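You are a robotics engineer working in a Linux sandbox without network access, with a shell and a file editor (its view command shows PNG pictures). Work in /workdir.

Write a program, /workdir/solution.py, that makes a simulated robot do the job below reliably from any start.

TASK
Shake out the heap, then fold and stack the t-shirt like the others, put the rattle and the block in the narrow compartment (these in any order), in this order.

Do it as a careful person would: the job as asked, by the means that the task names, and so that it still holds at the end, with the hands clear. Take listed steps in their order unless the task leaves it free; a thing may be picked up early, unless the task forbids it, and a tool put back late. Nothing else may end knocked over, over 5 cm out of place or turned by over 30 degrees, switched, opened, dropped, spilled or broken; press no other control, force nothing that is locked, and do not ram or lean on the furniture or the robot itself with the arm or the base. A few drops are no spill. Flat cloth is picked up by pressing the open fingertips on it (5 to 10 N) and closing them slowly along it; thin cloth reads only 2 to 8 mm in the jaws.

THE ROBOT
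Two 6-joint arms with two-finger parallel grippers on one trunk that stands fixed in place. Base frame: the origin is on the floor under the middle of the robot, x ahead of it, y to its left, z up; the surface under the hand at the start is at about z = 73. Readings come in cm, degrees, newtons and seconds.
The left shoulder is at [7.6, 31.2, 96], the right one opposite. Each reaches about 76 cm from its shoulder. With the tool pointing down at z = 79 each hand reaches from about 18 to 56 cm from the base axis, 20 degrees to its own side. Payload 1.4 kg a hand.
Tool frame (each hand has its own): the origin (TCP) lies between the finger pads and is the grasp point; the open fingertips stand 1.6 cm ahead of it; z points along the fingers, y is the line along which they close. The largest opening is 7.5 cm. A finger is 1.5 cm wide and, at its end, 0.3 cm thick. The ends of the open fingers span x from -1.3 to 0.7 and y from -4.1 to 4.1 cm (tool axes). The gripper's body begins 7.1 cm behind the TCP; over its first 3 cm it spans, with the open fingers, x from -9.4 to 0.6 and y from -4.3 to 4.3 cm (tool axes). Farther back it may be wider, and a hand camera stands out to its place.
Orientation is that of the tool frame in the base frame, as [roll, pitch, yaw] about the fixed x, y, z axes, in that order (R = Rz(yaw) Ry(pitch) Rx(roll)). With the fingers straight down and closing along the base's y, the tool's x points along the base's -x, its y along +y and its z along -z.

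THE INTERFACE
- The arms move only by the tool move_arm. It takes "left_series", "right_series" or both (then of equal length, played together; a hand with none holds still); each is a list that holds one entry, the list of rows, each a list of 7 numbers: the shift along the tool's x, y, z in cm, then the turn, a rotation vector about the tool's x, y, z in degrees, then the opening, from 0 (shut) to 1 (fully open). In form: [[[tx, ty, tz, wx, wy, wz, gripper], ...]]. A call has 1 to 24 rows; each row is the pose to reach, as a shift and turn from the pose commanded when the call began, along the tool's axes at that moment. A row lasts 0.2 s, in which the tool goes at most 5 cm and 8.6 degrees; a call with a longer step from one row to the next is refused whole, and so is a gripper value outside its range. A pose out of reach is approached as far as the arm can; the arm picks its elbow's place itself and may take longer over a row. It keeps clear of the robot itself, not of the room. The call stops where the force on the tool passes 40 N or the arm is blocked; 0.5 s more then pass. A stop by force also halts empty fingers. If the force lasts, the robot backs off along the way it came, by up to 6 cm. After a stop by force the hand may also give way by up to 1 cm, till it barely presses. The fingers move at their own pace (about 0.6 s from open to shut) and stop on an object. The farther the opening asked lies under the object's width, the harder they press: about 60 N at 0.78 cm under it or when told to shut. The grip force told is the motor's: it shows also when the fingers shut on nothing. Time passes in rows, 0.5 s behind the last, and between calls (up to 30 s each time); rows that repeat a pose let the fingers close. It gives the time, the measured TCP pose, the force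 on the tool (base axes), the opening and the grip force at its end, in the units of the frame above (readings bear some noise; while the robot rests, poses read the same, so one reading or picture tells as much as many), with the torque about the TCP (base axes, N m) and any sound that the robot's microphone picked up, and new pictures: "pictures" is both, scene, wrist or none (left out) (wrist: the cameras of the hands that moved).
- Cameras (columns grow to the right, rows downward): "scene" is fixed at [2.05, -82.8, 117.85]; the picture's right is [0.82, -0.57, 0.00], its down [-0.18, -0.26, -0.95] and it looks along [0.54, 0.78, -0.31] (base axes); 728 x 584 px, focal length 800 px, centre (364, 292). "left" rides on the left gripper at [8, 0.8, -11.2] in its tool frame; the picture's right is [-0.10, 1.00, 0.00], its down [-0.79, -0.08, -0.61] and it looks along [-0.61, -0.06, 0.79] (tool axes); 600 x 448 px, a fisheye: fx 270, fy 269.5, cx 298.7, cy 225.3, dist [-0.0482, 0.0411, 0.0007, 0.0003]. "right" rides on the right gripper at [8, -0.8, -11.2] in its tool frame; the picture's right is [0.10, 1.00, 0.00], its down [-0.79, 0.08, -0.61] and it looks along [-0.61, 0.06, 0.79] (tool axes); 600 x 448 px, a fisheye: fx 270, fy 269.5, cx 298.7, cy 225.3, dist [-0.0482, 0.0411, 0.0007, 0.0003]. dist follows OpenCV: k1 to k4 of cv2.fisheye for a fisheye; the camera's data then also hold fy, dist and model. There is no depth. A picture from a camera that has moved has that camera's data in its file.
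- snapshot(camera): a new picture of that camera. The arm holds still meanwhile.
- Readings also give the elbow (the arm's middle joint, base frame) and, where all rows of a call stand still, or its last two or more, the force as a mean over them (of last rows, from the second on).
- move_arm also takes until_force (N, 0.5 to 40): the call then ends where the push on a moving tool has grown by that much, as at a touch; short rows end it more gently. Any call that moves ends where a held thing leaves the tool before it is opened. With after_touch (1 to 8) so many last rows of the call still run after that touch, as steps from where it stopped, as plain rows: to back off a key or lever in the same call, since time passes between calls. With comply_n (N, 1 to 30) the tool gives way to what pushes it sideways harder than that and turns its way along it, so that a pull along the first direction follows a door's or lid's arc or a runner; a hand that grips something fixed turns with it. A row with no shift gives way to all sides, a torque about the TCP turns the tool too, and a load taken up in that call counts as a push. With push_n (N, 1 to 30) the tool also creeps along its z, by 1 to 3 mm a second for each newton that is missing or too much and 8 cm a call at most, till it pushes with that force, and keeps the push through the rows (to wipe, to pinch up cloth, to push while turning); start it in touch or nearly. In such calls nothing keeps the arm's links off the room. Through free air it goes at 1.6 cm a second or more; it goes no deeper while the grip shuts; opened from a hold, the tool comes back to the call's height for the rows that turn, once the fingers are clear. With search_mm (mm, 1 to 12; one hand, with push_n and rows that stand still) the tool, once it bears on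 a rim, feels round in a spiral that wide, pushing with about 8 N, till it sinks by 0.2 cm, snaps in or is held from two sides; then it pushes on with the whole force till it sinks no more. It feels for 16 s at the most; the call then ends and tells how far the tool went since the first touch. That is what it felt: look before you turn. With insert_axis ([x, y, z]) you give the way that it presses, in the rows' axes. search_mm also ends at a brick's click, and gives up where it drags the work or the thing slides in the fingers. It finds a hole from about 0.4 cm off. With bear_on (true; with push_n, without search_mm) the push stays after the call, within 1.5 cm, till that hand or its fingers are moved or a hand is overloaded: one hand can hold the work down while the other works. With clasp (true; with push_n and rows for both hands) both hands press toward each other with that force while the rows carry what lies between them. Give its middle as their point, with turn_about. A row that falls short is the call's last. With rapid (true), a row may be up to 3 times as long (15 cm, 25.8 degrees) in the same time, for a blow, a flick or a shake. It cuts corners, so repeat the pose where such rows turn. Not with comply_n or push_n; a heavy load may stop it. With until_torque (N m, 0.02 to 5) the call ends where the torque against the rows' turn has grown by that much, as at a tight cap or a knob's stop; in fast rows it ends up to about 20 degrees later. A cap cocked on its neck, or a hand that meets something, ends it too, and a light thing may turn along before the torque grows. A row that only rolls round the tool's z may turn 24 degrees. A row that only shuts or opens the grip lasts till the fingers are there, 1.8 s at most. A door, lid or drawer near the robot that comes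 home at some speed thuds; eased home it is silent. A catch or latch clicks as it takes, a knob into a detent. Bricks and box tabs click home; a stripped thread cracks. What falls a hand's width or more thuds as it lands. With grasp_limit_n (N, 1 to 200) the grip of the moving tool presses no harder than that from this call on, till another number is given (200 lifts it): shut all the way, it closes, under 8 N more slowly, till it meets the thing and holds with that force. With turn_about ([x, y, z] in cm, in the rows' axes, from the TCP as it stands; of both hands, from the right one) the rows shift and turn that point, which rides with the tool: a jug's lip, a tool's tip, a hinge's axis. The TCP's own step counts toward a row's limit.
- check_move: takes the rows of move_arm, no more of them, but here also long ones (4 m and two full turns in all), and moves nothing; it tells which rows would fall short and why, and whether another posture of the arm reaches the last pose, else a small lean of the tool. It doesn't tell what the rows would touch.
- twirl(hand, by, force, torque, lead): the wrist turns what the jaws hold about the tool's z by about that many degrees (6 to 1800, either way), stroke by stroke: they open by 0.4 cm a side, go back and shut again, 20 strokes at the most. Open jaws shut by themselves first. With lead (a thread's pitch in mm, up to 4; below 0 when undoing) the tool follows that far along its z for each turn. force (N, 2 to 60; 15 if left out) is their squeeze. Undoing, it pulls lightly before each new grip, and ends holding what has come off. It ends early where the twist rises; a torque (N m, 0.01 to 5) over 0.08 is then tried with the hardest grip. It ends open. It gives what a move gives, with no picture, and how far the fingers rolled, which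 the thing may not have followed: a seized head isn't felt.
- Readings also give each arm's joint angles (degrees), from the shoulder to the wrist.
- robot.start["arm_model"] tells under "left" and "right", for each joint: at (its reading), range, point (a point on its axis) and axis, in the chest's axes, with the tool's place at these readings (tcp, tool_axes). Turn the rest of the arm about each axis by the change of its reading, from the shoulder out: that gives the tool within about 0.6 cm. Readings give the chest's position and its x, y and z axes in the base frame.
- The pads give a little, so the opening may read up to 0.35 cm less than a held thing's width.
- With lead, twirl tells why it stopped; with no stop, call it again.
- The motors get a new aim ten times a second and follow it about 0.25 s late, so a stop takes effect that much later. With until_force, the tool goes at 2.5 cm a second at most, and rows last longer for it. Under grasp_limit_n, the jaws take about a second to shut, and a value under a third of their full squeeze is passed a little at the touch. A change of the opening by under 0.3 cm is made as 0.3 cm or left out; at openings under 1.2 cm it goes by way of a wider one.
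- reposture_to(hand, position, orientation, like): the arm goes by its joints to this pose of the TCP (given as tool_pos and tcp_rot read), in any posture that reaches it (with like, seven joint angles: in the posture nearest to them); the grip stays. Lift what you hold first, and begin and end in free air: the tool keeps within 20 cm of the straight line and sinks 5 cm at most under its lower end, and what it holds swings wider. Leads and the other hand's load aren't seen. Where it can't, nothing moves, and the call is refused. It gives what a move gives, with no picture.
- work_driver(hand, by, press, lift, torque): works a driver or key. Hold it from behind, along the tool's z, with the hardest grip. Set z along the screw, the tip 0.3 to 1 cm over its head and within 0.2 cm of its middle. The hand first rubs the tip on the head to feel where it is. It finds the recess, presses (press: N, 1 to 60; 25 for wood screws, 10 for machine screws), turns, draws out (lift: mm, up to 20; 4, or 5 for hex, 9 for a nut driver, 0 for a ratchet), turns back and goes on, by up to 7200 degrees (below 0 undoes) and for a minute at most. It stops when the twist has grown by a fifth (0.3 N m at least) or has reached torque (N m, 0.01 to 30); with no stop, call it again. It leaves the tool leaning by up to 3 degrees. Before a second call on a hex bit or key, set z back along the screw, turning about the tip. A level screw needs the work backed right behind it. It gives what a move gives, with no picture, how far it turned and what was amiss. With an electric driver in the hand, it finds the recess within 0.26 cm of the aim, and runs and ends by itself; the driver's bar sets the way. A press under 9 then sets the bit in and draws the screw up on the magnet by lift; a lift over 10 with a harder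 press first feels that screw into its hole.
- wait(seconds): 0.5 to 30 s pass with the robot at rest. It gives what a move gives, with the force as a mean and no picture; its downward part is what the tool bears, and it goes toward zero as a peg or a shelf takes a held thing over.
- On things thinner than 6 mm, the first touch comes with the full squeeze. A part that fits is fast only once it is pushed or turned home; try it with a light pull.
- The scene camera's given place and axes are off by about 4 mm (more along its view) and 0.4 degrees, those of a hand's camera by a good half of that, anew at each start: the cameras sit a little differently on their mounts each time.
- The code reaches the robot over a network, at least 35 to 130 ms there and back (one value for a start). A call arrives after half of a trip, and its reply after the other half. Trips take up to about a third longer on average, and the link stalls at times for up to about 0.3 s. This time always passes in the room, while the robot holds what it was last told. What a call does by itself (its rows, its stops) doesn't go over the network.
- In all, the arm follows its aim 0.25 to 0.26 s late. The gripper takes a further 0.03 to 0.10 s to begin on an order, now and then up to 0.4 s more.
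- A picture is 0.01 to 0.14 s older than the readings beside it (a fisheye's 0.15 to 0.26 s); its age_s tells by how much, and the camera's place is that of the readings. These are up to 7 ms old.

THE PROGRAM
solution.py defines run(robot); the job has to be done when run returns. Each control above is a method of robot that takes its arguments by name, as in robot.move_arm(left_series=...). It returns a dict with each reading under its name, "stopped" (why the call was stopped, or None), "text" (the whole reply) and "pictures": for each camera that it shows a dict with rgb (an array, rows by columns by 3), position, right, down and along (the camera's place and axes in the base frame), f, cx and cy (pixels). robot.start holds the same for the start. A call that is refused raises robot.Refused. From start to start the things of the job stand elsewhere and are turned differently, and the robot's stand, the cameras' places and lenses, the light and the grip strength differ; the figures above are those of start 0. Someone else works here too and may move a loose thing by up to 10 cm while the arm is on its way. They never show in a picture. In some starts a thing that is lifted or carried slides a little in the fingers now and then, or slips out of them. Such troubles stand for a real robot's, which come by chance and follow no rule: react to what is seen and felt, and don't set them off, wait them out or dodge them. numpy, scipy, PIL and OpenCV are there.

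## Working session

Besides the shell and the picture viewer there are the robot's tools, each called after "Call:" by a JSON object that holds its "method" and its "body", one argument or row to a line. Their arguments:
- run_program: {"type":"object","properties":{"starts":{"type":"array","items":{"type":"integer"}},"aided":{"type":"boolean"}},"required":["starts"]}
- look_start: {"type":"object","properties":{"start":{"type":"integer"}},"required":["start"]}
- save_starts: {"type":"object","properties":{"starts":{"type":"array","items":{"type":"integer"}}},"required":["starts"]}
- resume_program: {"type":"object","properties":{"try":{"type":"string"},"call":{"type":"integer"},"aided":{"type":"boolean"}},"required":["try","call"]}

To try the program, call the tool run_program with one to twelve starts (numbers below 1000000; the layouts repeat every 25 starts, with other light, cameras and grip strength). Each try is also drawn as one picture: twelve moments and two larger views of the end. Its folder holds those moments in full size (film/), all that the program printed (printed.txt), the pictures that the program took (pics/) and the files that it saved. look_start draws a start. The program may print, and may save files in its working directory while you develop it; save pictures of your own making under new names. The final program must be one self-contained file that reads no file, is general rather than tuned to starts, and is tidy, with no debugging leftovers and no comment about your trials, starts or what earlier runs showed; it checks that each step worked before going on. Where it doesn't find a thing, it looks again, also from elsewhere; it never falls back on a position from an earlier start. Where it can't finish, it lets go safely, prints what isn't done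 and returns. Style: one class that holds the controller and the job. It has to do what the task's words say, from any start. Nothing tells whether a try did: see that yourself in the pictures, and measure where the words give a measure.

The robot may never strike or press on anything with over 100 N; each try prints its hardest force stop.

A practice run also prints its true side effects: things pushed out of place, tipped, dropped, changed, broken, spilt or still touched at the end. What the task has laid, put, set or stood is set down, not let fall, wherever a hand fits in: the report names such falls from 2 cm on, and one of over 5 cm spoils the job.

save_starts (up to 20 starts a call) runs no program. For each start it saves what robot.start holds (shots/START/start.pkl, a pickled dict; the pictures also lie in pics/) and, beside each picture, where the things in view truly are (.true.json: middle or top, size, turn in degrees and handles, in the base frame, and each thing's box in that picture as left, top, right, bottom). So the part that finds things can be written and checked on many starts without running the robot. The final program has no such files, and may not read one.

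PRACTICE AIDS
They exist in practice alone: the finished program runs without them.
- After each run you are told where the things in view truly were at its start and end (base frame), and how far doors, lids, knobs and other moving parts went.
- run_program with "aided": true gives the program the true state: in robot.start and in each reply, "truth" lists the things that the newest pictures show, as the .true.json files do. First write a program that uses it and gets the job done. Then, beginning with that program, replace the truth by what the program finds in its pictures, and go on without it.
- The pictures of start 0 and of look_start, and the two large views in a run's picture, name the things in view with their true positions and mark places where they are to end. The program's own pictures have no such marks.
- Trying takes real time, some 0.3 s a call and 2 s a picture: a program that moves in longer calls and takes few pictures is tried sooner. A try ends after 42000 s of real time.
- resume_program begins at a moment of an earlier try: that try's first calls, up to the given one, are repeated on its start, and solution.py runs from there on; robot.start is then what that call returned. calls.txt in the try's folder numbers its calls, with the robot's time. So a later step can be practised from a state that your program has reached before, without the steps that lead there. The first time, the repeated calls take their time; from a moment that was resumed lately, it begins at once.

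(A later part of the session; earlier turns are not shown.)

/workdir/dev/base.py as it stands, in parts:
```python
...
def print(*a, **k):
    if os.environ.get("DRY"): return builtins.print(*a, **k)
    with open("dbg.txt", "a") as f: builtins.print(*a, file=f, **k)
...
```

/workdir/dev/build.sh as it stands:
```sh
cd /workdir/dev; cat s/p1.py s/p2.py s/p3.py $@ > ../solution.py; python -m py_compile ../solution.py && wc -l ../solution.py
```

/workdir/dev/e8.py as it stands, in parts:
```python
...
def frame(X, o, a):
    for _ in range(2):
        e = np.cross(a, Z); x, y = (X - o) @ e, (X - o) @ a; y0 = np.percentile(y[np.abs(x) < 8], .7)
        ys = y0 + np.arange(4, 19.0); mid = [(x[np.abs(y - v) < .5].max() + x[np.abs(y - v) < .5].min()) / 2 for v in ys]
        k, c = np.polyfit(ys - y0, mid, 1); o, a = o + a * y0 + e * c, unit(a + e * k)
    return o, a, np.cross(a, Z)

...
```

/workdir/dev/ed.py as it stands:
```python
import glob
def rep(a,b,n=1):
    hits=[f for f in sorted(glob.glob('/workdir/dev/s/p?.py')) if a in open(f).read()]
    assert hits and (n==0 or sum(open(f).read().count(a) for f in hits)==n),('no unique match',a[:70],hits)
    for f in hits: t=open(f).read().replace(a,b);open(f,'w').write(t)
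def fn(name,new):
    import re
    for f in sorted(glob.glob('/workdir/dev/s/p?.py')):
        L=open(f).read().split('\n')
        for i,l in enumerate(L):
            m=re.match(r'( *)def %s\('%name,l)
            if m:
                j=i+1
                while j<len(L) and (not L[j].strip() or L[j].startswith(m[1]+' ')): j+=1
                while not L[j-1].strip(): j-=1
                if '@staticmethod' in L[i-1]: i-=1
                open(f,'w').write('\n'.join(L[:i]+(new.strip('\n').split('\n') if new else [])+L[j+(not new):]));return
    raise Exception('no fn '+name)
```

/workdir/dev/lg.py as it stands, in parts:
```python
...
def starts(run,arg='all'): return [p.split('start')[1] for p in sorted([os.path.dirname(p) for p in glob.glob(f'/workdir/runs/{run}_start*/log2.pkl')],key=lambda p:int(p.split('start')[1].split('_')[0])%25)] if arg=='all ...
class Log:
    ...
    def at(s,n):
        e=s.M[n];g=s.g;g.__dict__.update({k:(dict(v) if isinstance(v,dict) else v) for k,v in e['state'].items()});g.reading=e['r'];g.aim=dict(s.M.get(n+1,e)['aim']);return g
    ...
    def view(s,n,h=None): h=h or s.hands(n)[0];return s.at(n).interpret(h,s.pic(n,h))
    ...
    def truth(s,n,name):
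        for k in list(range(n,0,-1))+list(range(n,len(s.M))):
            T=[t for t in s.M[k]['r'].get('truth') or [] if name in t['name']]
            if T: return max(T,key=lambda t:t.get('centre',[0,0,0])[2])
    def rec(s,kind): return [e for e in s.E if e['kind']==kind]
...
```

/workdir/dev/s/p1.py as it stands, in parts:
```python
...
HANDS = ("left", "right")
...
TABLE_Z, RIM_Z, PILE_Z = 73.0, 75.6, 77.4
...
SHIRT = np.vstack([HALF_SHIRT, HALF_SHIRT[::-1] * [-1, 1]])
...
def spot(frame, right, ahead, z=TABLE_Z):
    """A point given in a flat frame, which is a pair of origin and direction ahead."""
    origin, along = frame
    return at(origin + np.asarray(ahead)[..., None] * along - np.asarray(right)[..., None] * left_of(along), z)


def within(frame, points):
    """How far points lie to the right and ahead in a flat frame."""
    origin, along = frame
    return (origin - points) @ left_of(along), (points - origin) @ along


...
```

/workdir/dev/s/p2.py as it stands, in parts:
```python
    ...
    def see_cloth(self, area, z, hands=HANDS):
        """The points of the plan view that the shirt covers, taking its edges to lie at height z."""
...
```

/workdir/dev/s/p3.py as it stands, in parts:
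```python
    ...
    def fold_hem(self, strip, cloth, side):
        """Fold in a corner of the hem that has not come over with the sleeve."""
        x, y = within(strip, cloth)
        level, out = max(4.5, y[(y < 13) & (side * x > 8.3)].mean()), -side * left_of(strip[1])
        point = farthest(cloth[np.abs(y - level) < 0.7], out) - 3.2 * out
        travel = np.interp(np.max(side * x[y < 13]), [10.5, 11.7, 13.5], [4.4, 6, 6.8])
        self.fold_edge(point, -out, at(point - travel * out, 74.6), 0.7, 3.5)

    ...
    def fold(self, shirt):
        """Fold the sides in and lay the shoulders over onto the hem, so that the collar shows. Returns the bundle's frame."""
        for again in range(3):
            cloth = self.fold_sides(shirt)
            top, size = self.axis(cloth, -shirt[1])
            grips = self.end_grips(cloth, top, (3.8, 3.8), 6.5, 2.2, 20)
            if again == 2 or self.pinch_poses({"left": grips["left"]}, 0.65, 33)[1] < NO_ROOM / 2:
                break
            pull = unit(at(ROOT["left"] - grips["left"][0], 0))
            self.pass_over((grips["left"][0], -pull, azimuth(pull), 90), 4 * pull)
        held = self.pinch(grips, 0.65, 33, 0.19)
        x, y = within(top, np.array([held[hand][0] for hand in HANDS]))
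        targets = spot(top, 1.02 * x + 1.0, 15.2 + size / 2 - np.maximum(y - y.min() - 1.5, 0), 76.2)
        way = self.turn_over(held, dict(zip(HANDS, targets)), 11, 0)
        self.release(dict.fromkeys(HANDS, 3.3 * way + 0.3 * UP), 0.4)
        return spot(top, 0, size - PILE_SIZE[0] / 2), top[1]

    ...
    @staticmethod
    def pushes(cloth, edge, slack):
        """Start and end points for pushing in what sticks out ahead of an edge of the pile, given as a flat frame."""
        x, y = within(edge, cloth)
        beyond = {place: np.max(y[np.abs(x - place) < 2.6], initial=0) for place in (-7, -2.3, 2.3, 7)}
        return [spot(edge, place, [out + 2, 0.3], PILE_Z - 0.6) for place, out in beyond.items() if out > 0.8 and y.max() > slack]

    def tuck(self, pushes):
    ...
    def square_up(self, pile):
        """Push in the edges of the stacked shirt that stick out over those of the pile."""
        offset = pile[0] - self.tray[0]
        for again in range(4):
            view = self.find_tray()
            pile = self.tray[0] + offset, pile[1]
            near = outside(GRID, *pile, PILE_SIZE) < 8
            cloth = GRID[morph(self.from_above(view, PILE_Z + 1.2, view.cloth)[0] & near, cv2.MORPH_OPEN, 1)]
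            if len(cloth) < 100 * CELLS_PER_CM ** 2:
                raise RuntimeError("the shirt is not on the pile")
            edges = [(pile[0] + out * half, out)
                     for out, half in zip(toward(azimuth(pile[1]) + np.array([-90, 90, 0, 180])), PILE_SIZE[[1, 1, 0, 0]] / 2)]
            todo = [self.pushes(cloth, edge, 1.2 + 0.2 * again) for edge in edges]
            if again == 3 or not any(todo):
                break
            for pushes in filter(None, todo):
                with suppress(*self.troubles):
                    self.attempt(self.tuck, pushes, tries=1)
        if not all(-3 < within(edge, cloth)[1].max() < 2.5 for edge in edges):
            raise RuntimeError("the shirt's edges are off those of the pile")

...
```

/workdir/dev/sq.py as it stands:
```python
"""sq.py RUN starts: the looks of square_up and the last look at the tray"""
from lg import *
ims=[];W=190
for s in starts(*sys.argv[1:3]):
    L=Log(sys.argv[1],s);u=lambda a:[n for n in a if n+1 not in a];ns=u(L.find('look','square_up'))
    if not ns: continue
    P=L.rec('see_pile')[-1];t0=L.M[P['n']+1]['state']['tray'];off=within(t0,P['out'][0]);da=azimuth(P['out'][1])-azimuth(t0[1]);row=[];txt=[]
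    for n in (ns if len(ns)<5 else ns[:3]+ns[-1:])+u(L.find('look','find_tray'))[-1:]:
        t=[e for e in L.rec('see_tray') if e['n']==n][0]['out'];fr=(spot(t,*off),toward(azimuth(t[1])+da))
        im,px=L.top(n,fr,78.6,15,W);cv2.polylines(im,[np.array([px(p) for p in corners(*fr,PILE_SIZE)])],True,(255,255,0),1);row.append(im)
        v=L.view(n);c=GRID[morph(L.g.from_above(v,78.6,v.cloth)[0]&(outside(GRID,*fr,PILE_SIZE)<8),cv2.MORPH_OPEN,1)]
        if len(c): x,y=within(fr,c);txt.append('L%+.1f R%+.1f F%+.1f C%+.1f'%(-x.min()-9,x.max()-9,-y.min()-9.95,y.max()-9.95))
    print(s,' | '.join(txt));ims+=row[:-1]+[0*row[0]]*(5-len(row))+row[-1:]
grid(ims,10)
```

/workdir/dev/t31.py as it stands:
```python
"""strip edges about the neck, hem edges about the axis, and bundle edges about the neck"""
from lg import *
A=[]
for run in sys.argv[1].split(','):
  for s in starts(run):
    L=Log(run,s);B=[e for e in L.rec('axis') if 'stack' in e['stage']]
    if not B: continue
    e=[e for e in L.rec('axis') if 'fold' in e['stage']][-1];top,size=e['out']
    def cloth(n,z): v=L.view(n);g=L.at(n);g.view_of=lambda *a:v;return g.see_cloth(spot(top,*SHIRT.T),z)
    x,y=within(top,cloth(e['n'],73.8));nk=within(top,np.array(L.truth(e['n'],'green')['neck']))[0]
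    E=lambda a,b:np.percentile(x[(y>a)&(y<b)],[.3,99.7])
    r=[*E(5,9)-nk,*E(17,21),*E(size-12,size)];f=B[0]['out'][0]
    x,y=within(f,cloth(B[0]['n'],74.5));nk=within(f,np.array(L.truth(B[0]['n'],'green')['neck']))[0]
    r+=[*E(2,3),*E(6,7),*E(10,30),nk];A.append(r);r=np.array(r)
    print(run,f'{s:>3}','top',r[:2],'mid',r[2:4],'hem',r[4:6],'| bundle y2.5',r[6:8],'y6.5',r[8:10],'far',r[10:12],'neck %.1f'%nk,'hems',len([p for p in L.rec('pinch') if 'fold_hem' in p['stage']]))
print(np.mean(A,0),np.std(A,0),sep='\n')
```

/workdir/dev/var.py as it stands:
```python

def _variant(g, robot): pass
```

View /tmp/v.png

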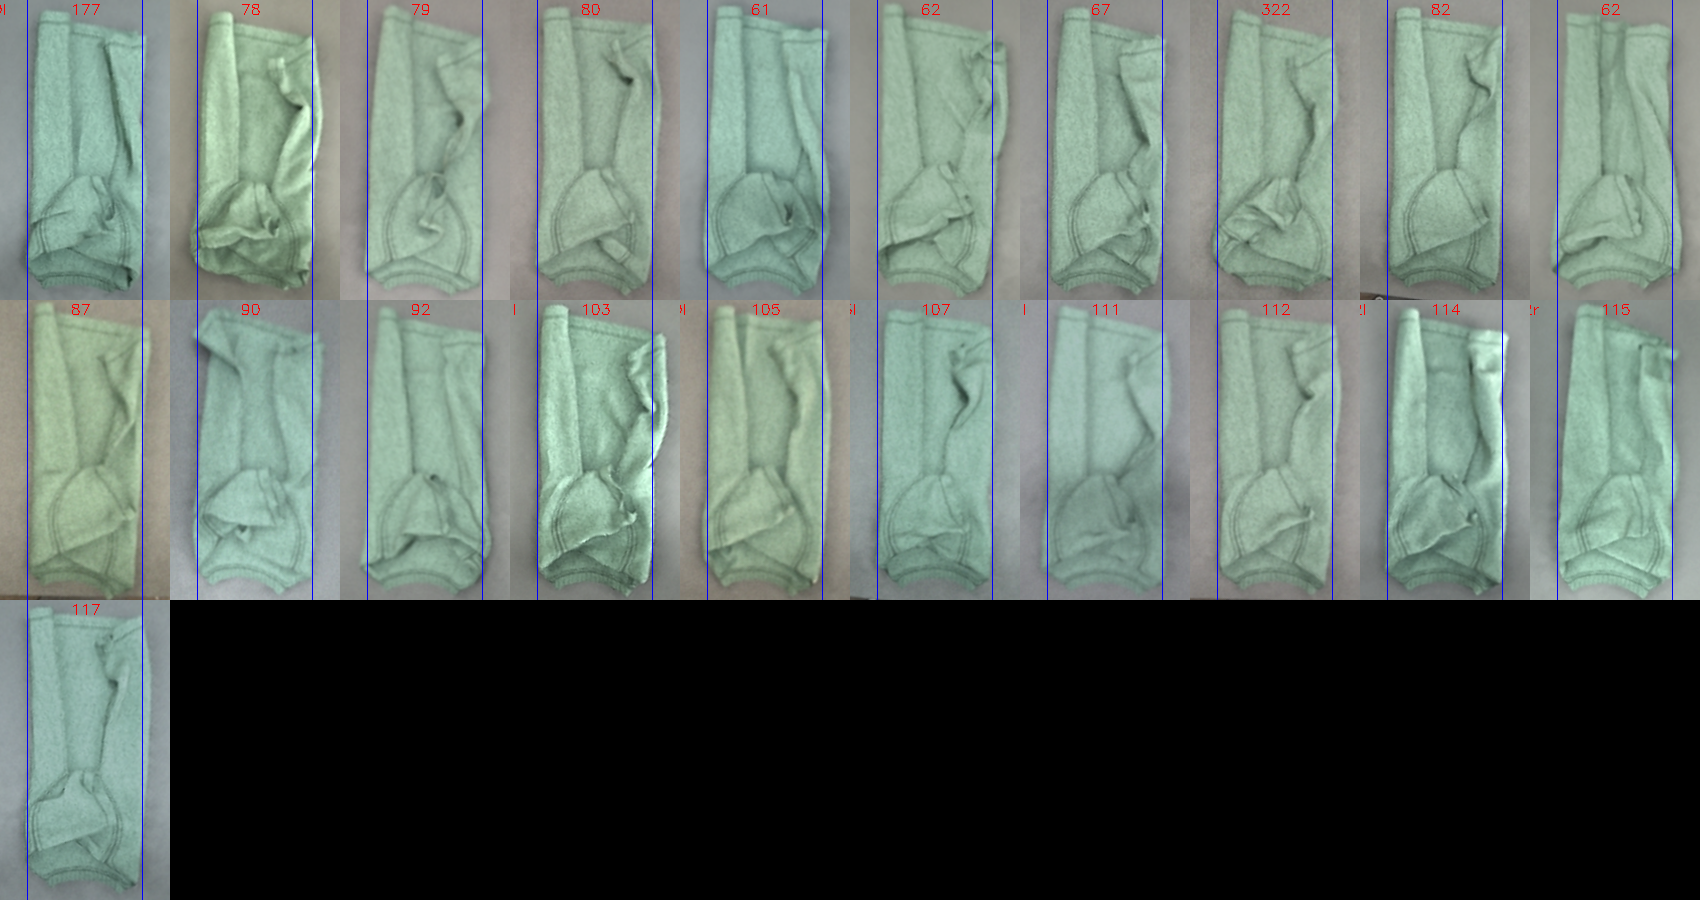

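```bash
cd /workdir/dev; cat > t39.py <<'E'
from lg import *
R=[]
for run in sys.argv[1].split(','):
  for s in starts(run):
    L=Log(run,s);A=[e for e in L.rec('axis') if 'fold' in e['stage']];B=[e for e in L.rec('axis') if 'stack' in e['stage']]
    if not B: continue
    top,size=A[-1]['out'];T=[e for e in L.rec('turn_over')][-1];held,tg=T['args'][:2]
    cmd=np.mean([within(top,tg[h])[0]-within(top,held[h][0])[0] for h in HANDS])
    nk=lambda n:within(top,np.array(L.truth(n,'green')['neck']))[0]
    hm=lambda n:within(top,np.array(L.truth(n,'green')['own_corners'][:2]).mean(0))[0]
    v=L.view(A[-1]['n']);g=L.at(A[-1]['n']);g.view_of=lambda *a:v;x,y=within(top,g.see_cloth(spot(top,*SHIRT.T),73.8))
    mid=np.percentile(x[np.abs(y-size+8)<4],[.3,99.7]).mean()
    a,b=A[-1]['n'],B[0]['n'];R.append([cmd,nk(b)-nk(a),hm(b)-hm(a),mid,nk(b)-nk(a)-hm(b)+hm(a)-cmd,nk(b)-nk(a)-hm(b)+hm(a)-mid]);print(run,s,int(s)%25,np.array(R[-1]))
print(np.mean(R,0).round(2).tolist(),np.std(R,0).round(2).tolist())
E
python t39.py 028,029,030
```

```text
028 75 0 [ 0.7  1.7  0.5 -0.3  0.5  1.5]
028 177 2 [ 0.7  0.6 -1.   0.6  0.9  1. ]
028 78 3 [ 0.7 -0.3 -0.4  0.8 -0.6 -0.7]
028 79 4 [ 0.7 -0.2 -1.3  0.9  0.3  0.2]
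028 80 5 [0.7 1.  0.1 0.7 0.2 0.2]
028 61 11 [ 0.7  0.6 -0.9  0.7  0.9  0.9]
028 62 12 [ 0.7  0.5  0.1  1.3 -0.3 -0.9]
028 67 17 [ 0.7  0.3 -0.8  0.8  0.4  0.3]
028 322 22 [ 0.7  0.5 -0.5  0.8  0.3  0.2]
028 99 24 [ 0.7  0.2 -0.1  0.3 -0.3  0.1]
029 75 0 [ 0.7  0.8 -0.2  0.1  0.3  0.9]
029 82 7 [ 0.7  0.3 -0.3  0.5 -0.1  0.1]
029 83 8 [ 0.7 -0.2 -0.4 -0.2 -0.5  0.4]
029 85 10 [ 0.7  1.5 -1.8 -0.1  2.7  3.4]
029 86 11 [ 0.7 -0.1  0.9  0.6 -1.7 -1.6]
029 62 12 [ 0.7  0.5 -0.8  0.2  0.6  1.1]
029 87 12 [ 0.7 -0.2  0.4  0.7 -1.4 -1.4]
029 90 15 [ 0.7  2.7 -1.9  0.8  3.9  3.8]
029 91 16 [ 0.7  0.3 -0.7 -0.1  0.3  1.1]
029 92 17 [ 0.7  0.4 -0.3  0.5 -0.   0.2]
029 93 18 [ 0.7  0.5 -0.1  0.3 -0.1  0.4]
029 322 22 [ 0.7 -0.1  0.8  0.4 -1.6 -1.2]
030 100 0 [ 1.   2.  -0.4  0.1  1.4  2.2]
030 103 3 [ 1.   0.6 -0.1  1.1 -0.3 -0.4]
030 104 4 [ 1.   0.9 -0.   0.3 -0.   0.6]
030 105 5 [ 1.   0.7  0.1  0.6 -0.4 -0. ]
030 107 7 [ 1.   0.4 -0.1  0.6 -0.5 -0.1]
030 111 11 [ 1.   0.9 -0.6  0.7  0.5  0.8]
030 112 12 [ 1.   1.9 -0.1  0.8  1.   1.2]
030 114 14 [ 1.   0.8 -0.2  0.5  0.1  0.5]
030 115 15 [ 1.  -0.1 -0.2  1.1 -0.9 -1. ]
030 117 17 [ 1.  -0.1 -0.3  0.7 -0.8 -0.4]
030 118 18 [ 1.   0.7  0.1 -0.1 -0.4  0.7]
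[0.8, 0.61, -0.32, 0.5, 0.13, 0.42] [0.14, 0.69, 0.61, 0.38, 1.07, 1.17]
```

```bash
cd /workdir/dev; cat > /tmp/e.py <<'E'
import sys; sys.path.insert(0,'/workdir/dev')
from ed import *
rep('''        x, y = within(top, np.array([held[hand][0] for hand in HANDS]))
        targets = spot(top, 1.02 * x + 1.0, 15.2''','''        x, y = within(top, cloth)
        middle = np.percentile(x[y > size - 12], [0.3, 99.7]).mean()
        x, y = within(top, np.array([held[hand][0] for hand in HANDS]))
        targets = spot(top, middle + 1.02 * x + 0.45, 15.2''')
rep("[4.4, 6, 6.8]","[4.9, 6.5, 7.2]")
rep('''    def pushes(cloth, edge, slack):
        """Start and end points for pushing in what sticks out ahead of an edge of the pile, given as a flat frame."""
        x, y = within(edge, cloth)
        beyond = {place: np.max(y[np.abs(x - place) < 2.6], initial=0) for place in (-7, -2.3, 2.3, 7)}
        return [spot(edge, place, [out + 2, 0.3], PILE_Z - 0.6) for place, out in beyond.items() if out > 0.8 and y.max() > slack]
''','''    def pushes(cloth, edge, again):
        """Start and end points for pushing in what sticks out ahead of an edge of the pile, given as a flat frame."""
        x, y = within(edge, cloth)
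        beyond = {place: np.max(y[np.abs(x - place) < 2.6], initial=0) for place in (-7, -2.3, 2.3, 7)}
        return [(spot(edge, place, out + 2, PILE_Z - 0.6), spot(edge, place, 0.2 - 0.6 * again, PILE_Z - 0.6 + 0.5 * again))
                for place, out in beyond.items() if out > 0.8 and y.max() > 1.2 + 0.15 * again]
''')
rep("self.pushes(cloth, edge, 1.2 + 0.2 * again)","self.pushes(cloth, edge, again)")
E
python /tmp/e.py; grep -n "pushes" dry2.py | head; bash build.sh wrap.py var.py; cp -r s s031; OMP_NUM_THREADS=1 python dry2.py "[8,3]"
```

```text
1657 ../solution.py
8 a 215 T 422+16 toys 4 fold=4/10,g5.4 stack=0/5,g5.4 lay=6:48/0:17 
3 a 180 T 426+17 toys 5 fold=0/0,g7.8 stack=0/0,g7.5 lay=0:34/11:25 
```

Call:
{"method": "run_program", "body": {
  "starts": [108,133,110,113,116,120,121,123,124,126,127,144],
  "aided": true
}}

```text
start 108: the program ran to its end; ended at 478 s after 240 calls; force stops 0; side effects: none; picture: runs/031_start108/film.png
truly, at the start (base frame, cm): green baby t-shirt middle [33.4, -42.1, 75.3], its own corners (two of the hem, then the upper outer ends) [[24.5, -40.2, 73.2], [28.5, -48.4, 74.5], [34.8, -52.4, 74.1], [34.4, -31.4, 73.1]], the middle of its top edge [41.8, -49.6, 74.5], 24% lying open; rattle middle [57.6, -0.3, 74.6], turned 117.0 degrees; narrow compartment top [23.4, -70.6, 73.6], turned -144.0 degrees; block middle [55.5, -15.6, 74.9], turned 109.0 degrees; folded baby t-shirt middle [12.6, -56.5, 76.6], turned -143.0 degrees; folded baby t-shirt middle [13.3, -56.6, 74.6], turned -145.0 degrees; wooden gift tray middle [15.8, -60.2, 74.3], turned -144.0 degrees
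truly, at the end (base frame, cm): green baby t-shirt middle [13.0, -56.0, 79.0], its own corners (two of the hem, then the upper outer ends) [[19.4, -61.1, 78.5], [14.5, -60.1, 78.2], [16.3, -60.2, 78.5], [12.1, -59.9, 79.3]], the middle of its top edge [18.7, -65.7, 77.2], 31% lying open; rattle middle [18.4, -74.7, 75.2], turned -156.0 degrees; narrow compartment top [20.9, -73.3, 73.6], turned -156.0 degrees; block middle [26.8, -70.4, 75.5], turned 24.0 degrees; folded baby t-shirt middle [13.9, -56.4, 76.6], turned -152.0 degrees
truly, parts that move: light switch rocker turns from -7 (shut) to 7 (open) degrees: -7 at the start, -7 to -7 on the way, -7 at the end

start 133: the program ran to its end; ended at 439 s after 213 calls; force stops 0; side effects: none; picture: runs/031_start133/film.png
truly, at the start (base frame, cm): green baby t-shirt middle [33.4, -42.1, 75.3], its own corners (two of the hem, then the upper outer ends) [[24.5, -40.2, 73.2], [28.4, -48.4, 74.5], [34.8, -52.4, 74.1], [34.4, -31.4, 73.1]], the middle of its top edge [41.8, -49.6, 74.5], 24% lying open; rattle middle [57.6, -0.3, 74.6], turned 117.0 degrees; narrow compartment top [23.4, -70.6, 73.6], turned -144.0 degrees; block middle [55.5, -15.6, 74.9], turned 109.0 degrees; folded baby t-shirt middle [12.6, -56.5, 76.6], turned -143.0 degrees; folded baby t-shirt middle [13.2, -56.6, 74.6], turned -145.0 degrees; wooden gift tray middle [15.8, -60.2, 74.3], turned -144.0 degrees
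truly, at the end (base frame, cm): green baby t-shirt middle [11.6, -57.1, 79.0], its own corners (two of the hem, then the upper outer ends) [[14.8, -61.4, 78.3], [10.6, -65.1, 78.4], [15.6, -62.2, 79.3], [12.3, -57.6, 78.2]], the middle of its top edge [18.2, -65.3, 77.8], 30% lying open; rattle middle [20.9, -74.4, 75.2], turned -143.0 degrees; narrow compartment top [23.5, -72.2, 73.6], turned -143.0 degrees; block middle [28.5, -68.4, 75.5], turned 37.0 degrees; folded baby t-shirt middle [12.9, -57.7, 76.6], turned -140.0 degrees; folded baby t-shirt middle [13.3, -58.2, 74.6], turned -145.0 degrees; wooden gift tray middle [15.8, -61.8, 74.3], turned -143.0 degrees
truly, parts that move: light switch rocker turns from -7 (shut) to 7 (open) degrees: -7 at the start, -7 to -7 on the way, -7 at the end

start 110: the program ran to its end; ended at 442 s after 208 calls; force stops 0; side effects: none; picture: runs/031_start110/film.png
truly, at the start (base frame, cm): green baby t-shirt middle [42.3, -37.8, 75.3], its own corners (two of the hem, then the upper outer ends) [[34.8, -32.6, 73.2], [35.3, -41.8, 74.5], [39.6, -47.9, 74.1], [47.4, -28.3, 73.1]], the middle of its top edge [47.1, -48.0, 74.5], 24% lying open; rattle middle [62.8, -11.0, 74.6], turned -171.0 degrees; narrow compartment top [31.6, -71.7, 73.6], turned -131.0 degrees; block middle [44.6, -7.8, 74.9], turned 160.0 degrees; folded baby t-shirt middle [18.0, -60.4, 76.6], turned -130.0 degrees; folded baby t-shirt middle [18.9, -60.3, 74.6], turned -132.0 degrees; wooden gift tray middle [21.9, -63.3, 74.3], turned -131.0 degrees
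truly, at the end (base frame, cm): green baby t-shirt middle [18.0, -59.7, 79.0], its own corners (two of the hem, then the upper outer ends) [[20.9, -64.4, 78.7], [18.2, -67.1, 78.9], [23.9, -64.0, 78.7], [19.4, -60.1, 79.2]], the middle of its top edge [26.1, -66.3, 77.7], 31% lying open; rattle middle [30.3, -73.4, 75.2], turned 49.0 degrees; narrow compartment top [32.3, -71.0, 73.6], turned -132.0 degrees; block middle [36.4, -65.5, 75.5], turned 48.0 degrees; folded baby t-shirt middle [18.8, -59.3, 76.6], turned -130.0 degrees; folded baby t-shirt middle [19.6, -59.4, 74.6], turned -133.0 degrees; wooden gift tray middle [22.7, -62.4, 74.3], turned -132.0 degrees
truly, parts that move: light switch rocker turns from -7 (shut) to 7 (open) degrees: -7 at the start, -7 to -7 on the way, -7 at the end

start 113: the program ran to its end; ended at 407 s after 188 calls; force stops 0; side effects: none; picture: runs/031_start113/film.png
truly, at the start (base frame, cm): green baby t-shirt middle [39.8, -33.7, 75.3], its own corners (two of the hem, then the upper outer ends) [[31.2, -31.1, 73.2], [34.4, -39.6, 74.6], [40.4, -44.1, 74.2], [41.7, -23.1, 73.1]], the middle of its top edge [47.6, -41.9, 74.5], 24% lying open; rattle middle [62.1, -0.6, 74.6], turned 71.0 degrees; narrow compartment top [36.0, -59.3, 73.6], turned -130.0 degrees; block middle [46.8, -15.6, 74.9], turned -51.0 degrees; folded baby t-shirt middle [22.3, -48.1, 76.6], turned -129.0 degrees; folded baby t-shirt middle [23.2, -47.9, 74.6], turned -132.0 degrees; wooden gift tray middle [26.2, -51.0, 74.3], turned -130.0 degrees
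truly, at the end (base frame, cm): green baby t-shirt middle [23.4, -49.5, 78.9], its own corners (two of the hem, then the upper outer ends) [[30.7, -50.1, 78.2], [20.9, -57.3, 78.4], [27.1, -52.2, 77.8], [27.2, -48.2, 78.6]], the middle of its top edge [32.4, -56.2, 76.8], 33% lying open; rattle middle [36.0, -63.7, 75.2], turned -129.0 degrees; narrow compartment top [38.7, -61.5, 73.6], turned -130.0 degrees; block middle [42.3, -55.8, 75.5], turned -130.0 degrees; folded baby t-shirt middle [24.1, -49.5, 76.6], turned -128.0 degrees; folded baby t-shirt middle [25.8, -50.2, 74.6], turned -131.0 degrees; wooden gift tray middle [28.8, -53.2, 74.3], turned -130.0 degrees
truly, parts that move: light switch rocker turns from -7 (shut) to 7 (open) degrees: -7 at the start, -7 to -7 on the way, -7 at the end

start 116: the program ran to its end; ended at 393 s after 199 calls; force stops 0; side effects: none; picture: runs/031_start116/film.png
truly, at the start (base frame, cm): green baby t-shirt middle [44.8, -28.9, 75.3], its own corners (two of the hem, then the upper outer ends) [[36.1, -31.8, 73.2], [43.7, -36.9, 74.5], [51.2, -37.1, 74.1], [40.2, -19.2, 73.1]], the middle of its top edge [55.8, -31.1, 74.5], 24% lying open; rattle middle [40.7, -4.9, 74.6], turned -47.0 degrees; narrow compartment top [64.3, -59.4, 73.6], turned -83.0 degrees; block middle [51.2, 15.9, 74.9], turned -176.0 degrees
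truly, at the end (base frame, cm): green baby t-shirt middle [46.1, -62.2, 79.1], its own corners (two of the hem, then the upper outer ends) [[54.2, -56.3, 78.6], [52.1, -68.8, 78.0], [52.7, -59.0, 78.4], [44.5, -60.0, 78.5]], the middle of its top edge [56.5, -61.6, 77.8], 28% lying open; rattle middle [64.6, -61.5, 75.2], turned 97.0 degrees; narrow compartment top [64.5, -58.7, 73.6], turned -83.0 degrees; block middle [64.0, -52.3, 75.5], turned 158.0 degrees
truly, parts that move: light switch rocker turns from -7 (shut) to 7 (open) degrees: -7 at the start, -7 to -7 on the way, -7 at the end

start 120: the program ran to its end; ended at 431 s after 207 calls; force stops 1, the hardest at 40 N; side effects: none; picture: runs/031_start120/film.png
truly, at the start (base frame, cm): green baby t-shirt middle [42.9, -33.2, 75.3], its own corners (two of the hem, then the upper outer ends) [[35.5, -27.9, 73.2], [35.9, -37.0, 74.5], [40.1, -43.2, 74.1], [48.1, -23.8, 73.1]], the middle of its top edge [47.6, -43.4, 74.5], 24% lying open; rattle middle [58.5, -16.2, 74.6], turned -109.0 degrees; narrow compartment top [22.1, -68.9, 73.6], turned -159.0 degrees; block middle [53.2, 7.6, 74.9], turned 27.0 degrees; folded baby t-shirt middle [15.4, -52.5, 76.6], turned -158.0 degrees; folded baby t-shirt middle [15.8, -52.5, 74.6], turned -160.0 degrees; wooden gift tray middle [17.5, -56.9, 74.3], turned -159.0 degrees
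truly, at the end (base frame, cm): green baby t-shirt middle [16.7, -56.0, 78.9], its own corners (two of the hem, then the upper outer ends) [[25.1, -61.3, 79.0], [16.2, -59.1, 78.5], [21.2, -59.6, 78.1], [21.0, -52.8, 79.0]], the middle of its top edge [20.7, -65.8, 77.0], 30% lying open; rattle middle [21.6, -73.0, 75.2], turned 23.0 degrees; narrow compartment top [24.2, -72.2, 73.6], turned -157.0 degrees; block middle [29.8, -68.9, 75.5], turned -52.0 degrees; folded baby t-shirt middle [17.0, -55.9, 76.6], turned -156.0 degrees
truly, parts that move: light switch rocker turns from -7 (shut) to 7 (open) degrees: -7 at the start, -7 to -7 on the way, -7 at the end
pack_toys: a move was stopped: stopped in row 5 (right hand): the force on the tool passed its limit at 40 N (the readings are from after the stop); the commanded pose is now the measured one

start 121: the program ran to its end; ended at 440 s after 234 calls; force stops 0; side effects: none; picture: runs/031_start121/film.png
truly, at the start (base frame, cm): green baby t-shirt middle [34.6, -14.1, 75.3], its own corners (two of the hem, then the upper outer ends) [[25.5, -13.2, 73.2], [30.3, -21.0, 74.5], [37.1, -24.2, 74.1], [34.4, -3.4, 73.1]], the middle of its top edge [43.7, -20.6, 74.5], 24% lying open; rattle middle [48.5, 19.7, 74.6], turned -20.0 degrees; narrow compartment top [50.2, -55.7, 73.6], turned -101.0 degrees; block middle [58.2, 29.9, 74.9], turned 85.0 degrees; folded baby t-shirt middle [32.7, -52.8, 76.6], turned -100.0 degrees; folded baby t-shirt middle [33.2, -52.4, 74.6], turned -102.0 degrees; light switch rocker middle [68.6, 32.0, 114.3], turned to -7.0 degrees (shut -7.0, open 7.0)
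truly, at the end (base frame, cm): green baby t-shirt middle [32.2, -51.8, 79.1], its own corners (two of the hem, then the upper outer ends) [[40.1, -50.7, 78.6], [36.2, -52.7, 78.6], [38.0, -49.7, 80.4], [32.7, -55.4, 78.7]], the middle of its top edge [42.3, -52.8, 77.6], 27% lying open; rattle middle [49.1, -59.4, 75.2], turned -101.0 degrees; narrow compartment top [49.8, -55.3, 73.6], turned -102.0 degrees; block middle [51.4, -49.4, 75.5], turned 4.0 degrees; folded baby t-shirt middle [32.3, -52.1, 76.6], turned -100.0 degrees
truly, parts that move: light switch rocker turns from -7 (shut) to 7 (open) degrees: -7 at the start, -7 to -7 on the way, -7 at the end
make_room: a move was stopped: stopped in row 4 (left hand): the held thing left the tool; the commanded pose is now the measured one
spread: the shirt did not fall open

start 123: the program ran to its end; ended at 518 s after 247 calls; force stops 0; side effects: none; picture: runs/031_start123/film.png
truly, at the start (base frame, cm): green baby t-shirt middle [47.5, 10.5, 75.3], its own corners (two of the hem, then the upper outer ends) [[39.7, 5.8, 73.2], [48.2, 2.5, 74.5], [55.6, 3.9, 74.1], [41.0, 19.0, 73.1]], the middle of its top edge [58.8, 10.7, 74.5], 24% lying open; rattle middle [48.3, 32.0, 74.6], turned 156.0 degrees; narrow compartment top [65.2, -33.3, 73.6], turned -106.0 degrees; block middle [33.2, 46.7, 74.9], turned -21.0 degrees; folded baby t-shirt middle [48.1, -28.9, 76.6], turned -105.0 degrees; folded baby t-shirt middle [48.5, -28.5, 74.6], turned -107.0 degrees
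truly, at the end (base frame, cm): green baby t-shirt middle [46.6, -27.2, 78.4], its own corners (two of the hem, then the upper outer ends) [[55.9, -20.8, 75.8], [47.5, -30.8, 78.4], [51.1, -33.8, 77.9], [50.0, -23.6, 78.7]], the middle of its top edge [57.8, -28.8, 76.1], 35% lying open; rattle middle [64.6, -35.8, 75.2], turned 76.0 degrees; narrow compartment top [64.8, -32.3, 73.6], turned -104.0 degrees; block middle [66.7, -26.4, 75.5], turned 139.0 degrees; folded baby t-shirt middle [47.1, -28.2, 76.6], turned -101.0 degrees; folded baby t-shirt middle [48.0, -27.6, 74.6], turned -106.0 degrees; wooden gift tray middle [52.3, -29.1, 74.3], turned -104.0 degrees
truly, parts that move: light switch rocker turns from -7 (shut) to 7 (open) degrees: -7 at the start, -7 to -7 on the way, -7 at the end
pack_toys: a move was stopped: stopped in row 4 (right hand): the held thing left the tool; the commanded pose is now the measured one

start 124: the program ran to its end; ended at 542 s after 243 calls; force stops 0; side effects: none; picture: runs/031_start124/film.png
truly, at the start (base frame, cm): green baby t-shirt middle [36.6, 13.3, 75.3], its own corners (two of the hem, then the upper outer ends) [[27.5, 12.5, 73.2], [33.7, 5.8, 74.5], [40.9, 3.9, 74.1], [34.4, 23.9, 73.1]], the middle of its top edge [46.8, 8.6, 74.5], 24% lying open; rattle middle [57.3, 55.4, 74.6], turned 93.0 degrees; narrow compartment top [53.1, -25.8, 73.6], turned -110.0 degrees; block middle [26.6, 52.6, 74.9], turned 27.0 degrees; folded baby t-shirt middle [36.3, -20.0, 76.6], turned -109.0 degrees; folded baby t-shirt middle [36.6, -19.7, 74.6], turned -112.0 degrees; wooden gift tray middle [41.0, -21.3, 74.3], turned -110.0 degrees
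truly, at the end (base frame, cm): green baby t-shirt middle [35.4, -19.5, 78.8], its own corners (two of the hem, then the upper outer ends) [[44.6, -18.6, 78.6], [37.0, -29.0, 78.8], [42.3, -16.7, 78.8], [37.6, -18.3, 78.6]], the middle of its top edge [45.3, -23.0, 77.8], 31% lying open; rattle middle [52.1, -30.5, 75.2], turned 72.0 degrees; narrow compartment top [53.6, -26.7, 73.6], turned -109.0 degrees; block middle [55.3, -20.6, 75.5], turned -78.0 degrees; folded baby t-shirt middle [36.2, -20.2, 76.6], turned -102.0 degrees; folded baby t-shirt middle [36.9, -21.2, 74.6], turned -110.0 degrees; wooden gift tray middle [41.4, -22.5, 74.3], turned -109.0 degrees
truly, parts that move: light switch rocker turns from -7 (shut) to 7 (open) degrees: -7 at the start, -7 to -7 on the way, -7 at the end
square_up: the shirt's edges are off those of the pile
square_up: the shirt's edges are off those of the pile
Not done: folding and stacking the shirt neatly (the shirt's edges are off those of the pile).

start 126: the program ran to its end; ended at 459 s after 240 calls; force stops 0; side effects: none; picture: runs/031_start126/film.png
truly, at the start (base frame, cm): green baby t-shirt middle [53.4, -0.4, 75.3], its own corners (two of the hem, then the upper outer ends) [[45.0, -3.9, 73.2], [52.9, -8.5, 74.5], [60.4, -8.2, 74.1], [48.2, 9.0, 73.1]], the middle of its top edge [64.5, -1.9, 74.5], 24% lying open; rattle middle [51.9, 24.1, 74.6], turned 118.0 degrees; narrow compartment top [67.8, -37.7, 73.6], turned -106.0 degrees; block middle [43.0, 34.8, 74.9], turned -144.0 degrees; folded baby t-shirt middle [50.7, -33.1, 76.6], turned -105.0 degrees; folded baby t-shirt middle [51.1, -32.8, 74.6], turned -108.0 degrees
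truly, at the end (base frame, cm): green baby t-shirt middle [49.9, -32.7, 79.0], its own corners (two of the hem, then the upper outer ends) [[56.7, -33.9, 79.1], [54.0, -36.1, 78.6], [55.7, -34.8, 78.4], [50.3, -28.8, 79.8]], the middle of its top edge [60.3, -33.5, 78.0], 30% lying open; rattle middle [66.3, -42.3, 75.2], turned -105.0 degrees; narrow compartment top [67.3, -37.7, 73.6], turned -105.0 degrees; block middle [68.6, -31.8, 75.5], turned 136.0 degrees; folded baby t-shirt middle [50.1, -33.5, 76.6], turned -104.0 degrees; folded baby t-shirt middle [50.5, -33.2, 74.6], turned -106.0 degrees; wooden gift tray middle [54.9, -34.4, 74.3], turned -105.0 degrees
truly, parts that move: light switch rocker turns from -7 (shut) to 7 (open) degrees: -7 at the start, -7 to -7 on the way, -7 at the end

start 127: the program ran to its end; ended at 432 s after 227 calls; force stops 0; side effects: none; picture: runs/031_start127/film.png
truly, at the start (base frame, cm): green baby t-shirt middle [39.7, -12.9, 75.3], its own corners (two of the hem, then the upper outer ends) [[30.6, -12.1, 73.2], [35.5, -19.8, 74.5], [42.3, -23.0, 74.1], [39.4, -2.2, 73.1]], the middle of its top edge [48.9, -19.4, 74.5], 24% lying open; rattle middle [43.2, 22.1, 74.6], turned -107.0 degrees; narrow compartment top [50.3, -52.3, 73.6], turned -85.0 degrees; block middle [32.3, 22.9, 74.9], turned 173.0 degrees; folded baby t-shirt middle [32.7, -54.1, 76.6], turned -84.0 degrees; folded baby t-shirt middle [33.2, -53.3, 74.6], turned -87.0 degrees; wooden gift tray middle [37.5, -53.3, 74.3], turned -85.0 degrees
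truly, at the end (base frame, cm): green baby t-shirt middle [32.2, -54.5, 79.1], its own corners (two of the hem, then the upper outer ends) [[39.1, -53.4, 79.2], [36.2, -56.1, 78.2], [36.7, -49.5, 79.8], [37.5, -55.9, 79.1]], the middle of its top edge [42.7, -55.4, 77.8], 28% lying open; rattle middle [50.2, -57.0, 75.2], turned -86.0 degrees; narrow compartment top [50.6, -52.5, 73.6], turned -86.0 degrees; block middle [49.5, -47.0, 75.5], turned 94.0 degrees; folded baby t-shirt middle [33.0, -54.1, 76.6], turned -85.0 degrees; light switch rocker middle [68.6, 32.0, 114.3], turned to -7.0 degrees (shut -7.0, open 7.0)
truly, parts that move: light switch rocker turns from -7 (shut) to 7 (open) degrees: -7 at the start, -7 to -7 on the way, -7 at the end

start 144: the program ran to its end; ended at 488 s after 236 calls; force stops 0; side effects: none; picture: runs/031_start144/film.png
truly, at the start (base frame, cm): green baby t-shirt middle [36.6, -39.6, 75.3], its own corners (two of the hem, then the upper outer ends) [[29.1, -34.4, 73.2], [29.6, -43.5, 74.5], [33.9, -49.6, 74.1], [41.6, -30.1, 73.1]], the middle of its top edge [41.4, -49.7, 74.5], 24% lying open; rattle middle [66.1, -15.3, 74.6], turned -34.0 degrees; narrow compartment top [21.3, -74.3, 73.6], turned -120.0 degrees; block middle [41.0, -12.0, 74.9], turned -97.0 degrees; folded baby t-shirt middle [5.8, -65.7, 76.6], turned -119.0 degrees; wooden gift tray middle [10.2, -67.8, 74.3], turned -120.0 degrees; folded baby t-shirt middle [6.7, -65.2, 74.6], turned -121.0 degrees
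truly, at the end (base frame, cm): green baby t-shirt middle [4.8, -65.5, 79.1], its own corners (two of the hem, then the upper outer ends) [[14.5, -64.5, 78.4], [7.2, -65.9, 78.9], [9.2, -66.8, 78.8], [4.5, -62.9, 78.1]], the middle of its top edge [13.4, -72.8, 76.9], 30% lying open; rattle middle [19.3, -77.7, 75.2], turned -120.0 degrees; narrow compartment top [21.4, -74.3, 73.6], turned -121.0 degrees; block middle [23.9, -68.1, 75.5], turned -120.0 degrees; folded baby t-shirt middle [5.8, -64.5, 76.6], turned -117.0 degrees
truly, parts that move: light switch rocker turns from -7 (shut) to 7 (open) degrees: -7 at the start, -7 to -7 on the way, -7 at the end
```

```bash
cd /workdir/dev; python fv.py 031 all; python sq.py 031 all
```

```text
126 L+1.0 R+1.0 F-0.3 C+1.0 | L+1.0 R+0.9 F-0.3 C+0.8
127 L-0.1 R+0.7 F+0.4 C+0.7 | L-0.1 R+0.9 F+0.3 C+0.4
108 L-0.9 R+1.5 F-0.1 C+1.5 | L-0.2 R+0.3 F+0.1 C+0.8 | L+0.6 R+0.3 F+0.3 C+1.2
133 L-0.8 R+2.0 F+0.9 C+0.2 | L-0.1 R+0.7 F+0.7 C+0.0 | L-0.1 R+0.7 F+0.7 C-0.0
110 L+0.8 R+1.6 F-0.5 C+0.3 | L+1.0 R+1.0 F-0.5 C+0.4 | L+1.2 R+0.9 F-0.3 C-0.0
113 L+0.7 R+1.3 F-0.0 C+1.3 | L+1.1 R+0.9 F+1.1 C-0.3 | L+1.2 R+0.9 F+1.1 C-0.2
116 L-1.0 R+1.9 F-0.7 C+0.3 | L-0.9 R+1.1 F-0.6 C+0.3 | L-1.2 R+1.4 F-0.5 C+0.1
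144 L-0.9 R+1.7 F+0.0 C+1.7 | L-0.6 R+1.5 F+0.6 C+0.7 | L+0.1 R+1.0 F+0.6 C+0.4 | L+0.2 R+1.0 F+0.6 C+1.2
120 L+0.4 R+0.4 F-0.5 C+0.8 | L+0.7 R+0.3 F-0.3 C+1.2
121 L-0.0 R-0.4 F-0.6 C+1.2 | L-0.1 R-0.4 F-0.7 C+1.0
123 L+2.7 R+1.0 F-0.0 C+1.2 | L+1.9 R+1.8 F+0.0 C+1.5 | L+1.3 R+2.1 F+0.6 C+0.4 | L+2.3 R+0.7 F+0.7 C+0.8 | L+2.4 R+0.7 F+0.5 C+0.9
124 L+1.9 R+1.7 F+0.5 C+0.1 | L+0.9 R+1.8 F+0.6 C+0.0 | L+2.0 R+1.1 F+0.9 C-0.2 | L+2.8 R+0.5 F+1.4 C-0.6 | L+2.7 R+0.5 F+1.4 C-0.7
```

View /tmp/v.png

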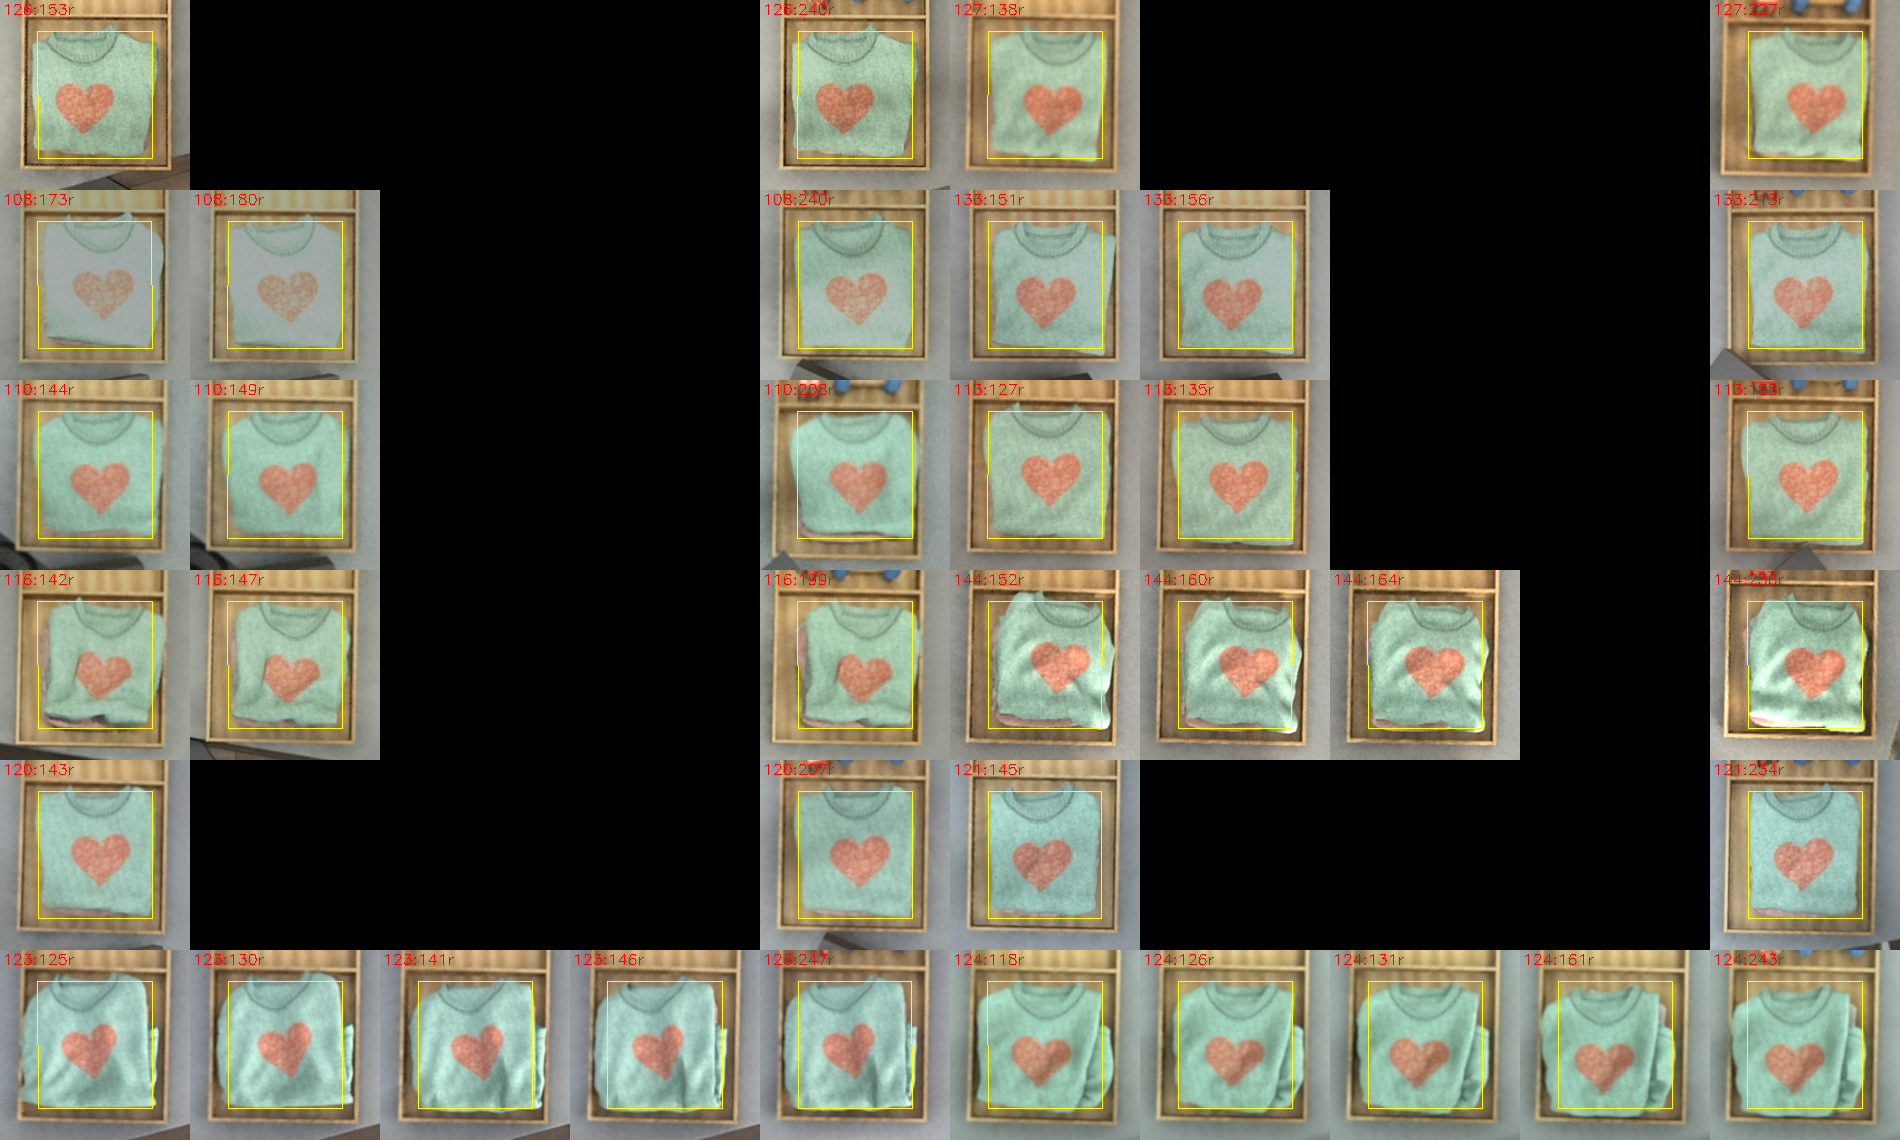

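```bash
cd /workdir/dev; python t31.py 031 | cut -c1-170; python fv.py 031 123,124,116,144,121
```

```text
031 126 top [-7.7  9.9] mid [-8.7  8.5] hem [-8.   7.9] | bundle y2.5 [-9.   8.7] y6.5 [-8.8  9.2] far [-9.1  9.5] neck -2.4 hems 2
031 127 top [-9.2  7.8] mid [-7.9  9.1] hem [-7.2  8.1] | bundle y2.5 [-8.9  8.4] y6.5 [-8.6  8.2] far [-8.4  8.4] neck 1.3 hems 1
031 108 top [-7.7  9.7] mid [-7.6  7.8] hem [-6.9  8.2] | bundle y2.5 [-8.5  8.1] y6.5 [-8.5  8.6] far [-8.5  8.6] neck -0.4 hems 1
031 133 top [-8.6  8.5] mid [-8.8  7.1] hem [-7.1  6.8] | bundle y2.5 [-8.3  8.9] y6.5 [-8.3  8.6] far [-8.7  8.4] neck 0.0 hems 1
031 110 top [-8.7  8.1] mid [-8.6  7. ] hem [-7.5  7.9] | bundle y2.5 [-8.4  8.9] y6.5 [-8.9  8.4] far [-9.2  8.4] neck 0.9 hems 1
031 113 top [-8.7  8.4] mid [-8.1  8.4] hem [-8.3  9.2] | bundle y2.5 [-9.3  8.9] y6.5 [-9.5  9.4] far [-9.6  9.8] neck 0.7 hems 0
031 116 top [-7.1  8.7] mid [-7.6  8.3] hem [-8.5  9.1] | bundle y2.5 [-8.5  8.5] y6.5 [-8.4  8.7] far [-8.9  8.8] neck -0.1 hems 0
031 144 top [-8.4  9.1] mid [-8.5  9.1] hem [-7.7  9.7] | bundle y2.5 [-9.3 10.1] y6.5 [-10.3   9.9] far [-11.3   9.5] neck 1.0 hems 1
031 120 top [-8.1  8.1] mid [-7.7  8.9] hem [-7.2  9.4] | bundle y2.5 [-8.4  8.6] y6.5 [-9.1  8.3] far [-9.2  8.5] neck 1.5 hems 1
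031 121 top [-7.6  9. ] mid [-7.1  8.7] hem [-6.7  7.7] | bundle y2.5 [-9.   8.5] y6.5 [-8.6  8.3] far [-8.2  8.3] neck 0.0 hems 1
031 123 top [-8.2 10.3] mid [-10.4   9.6] hem [-8.4 10.5] | bundle y2.5 [-10.8   9.4] y6.5 [-10.9   9.9] far [-10.9  10.1] neck 0.5 hems 1
031 124 top [-8.9  7.3] mid [-7.9  7.7] hem [-7.3  9.3] | bundle y2.5 [-9.1  9.3] y6.5 [-10.2   9.1] far [-9.4 10. ] neck 2.6 hems 1
[-8.2  8.7 -8.2  8.3 -7.6  8.7 -9.   8.9 -9.2  8.9 -9.3  9.   0.5]
[0.6 0.9 0.8 0.8 0.6 1.  0.7 0.5 0.8 0.6 0.9 0.7 1.2]
```

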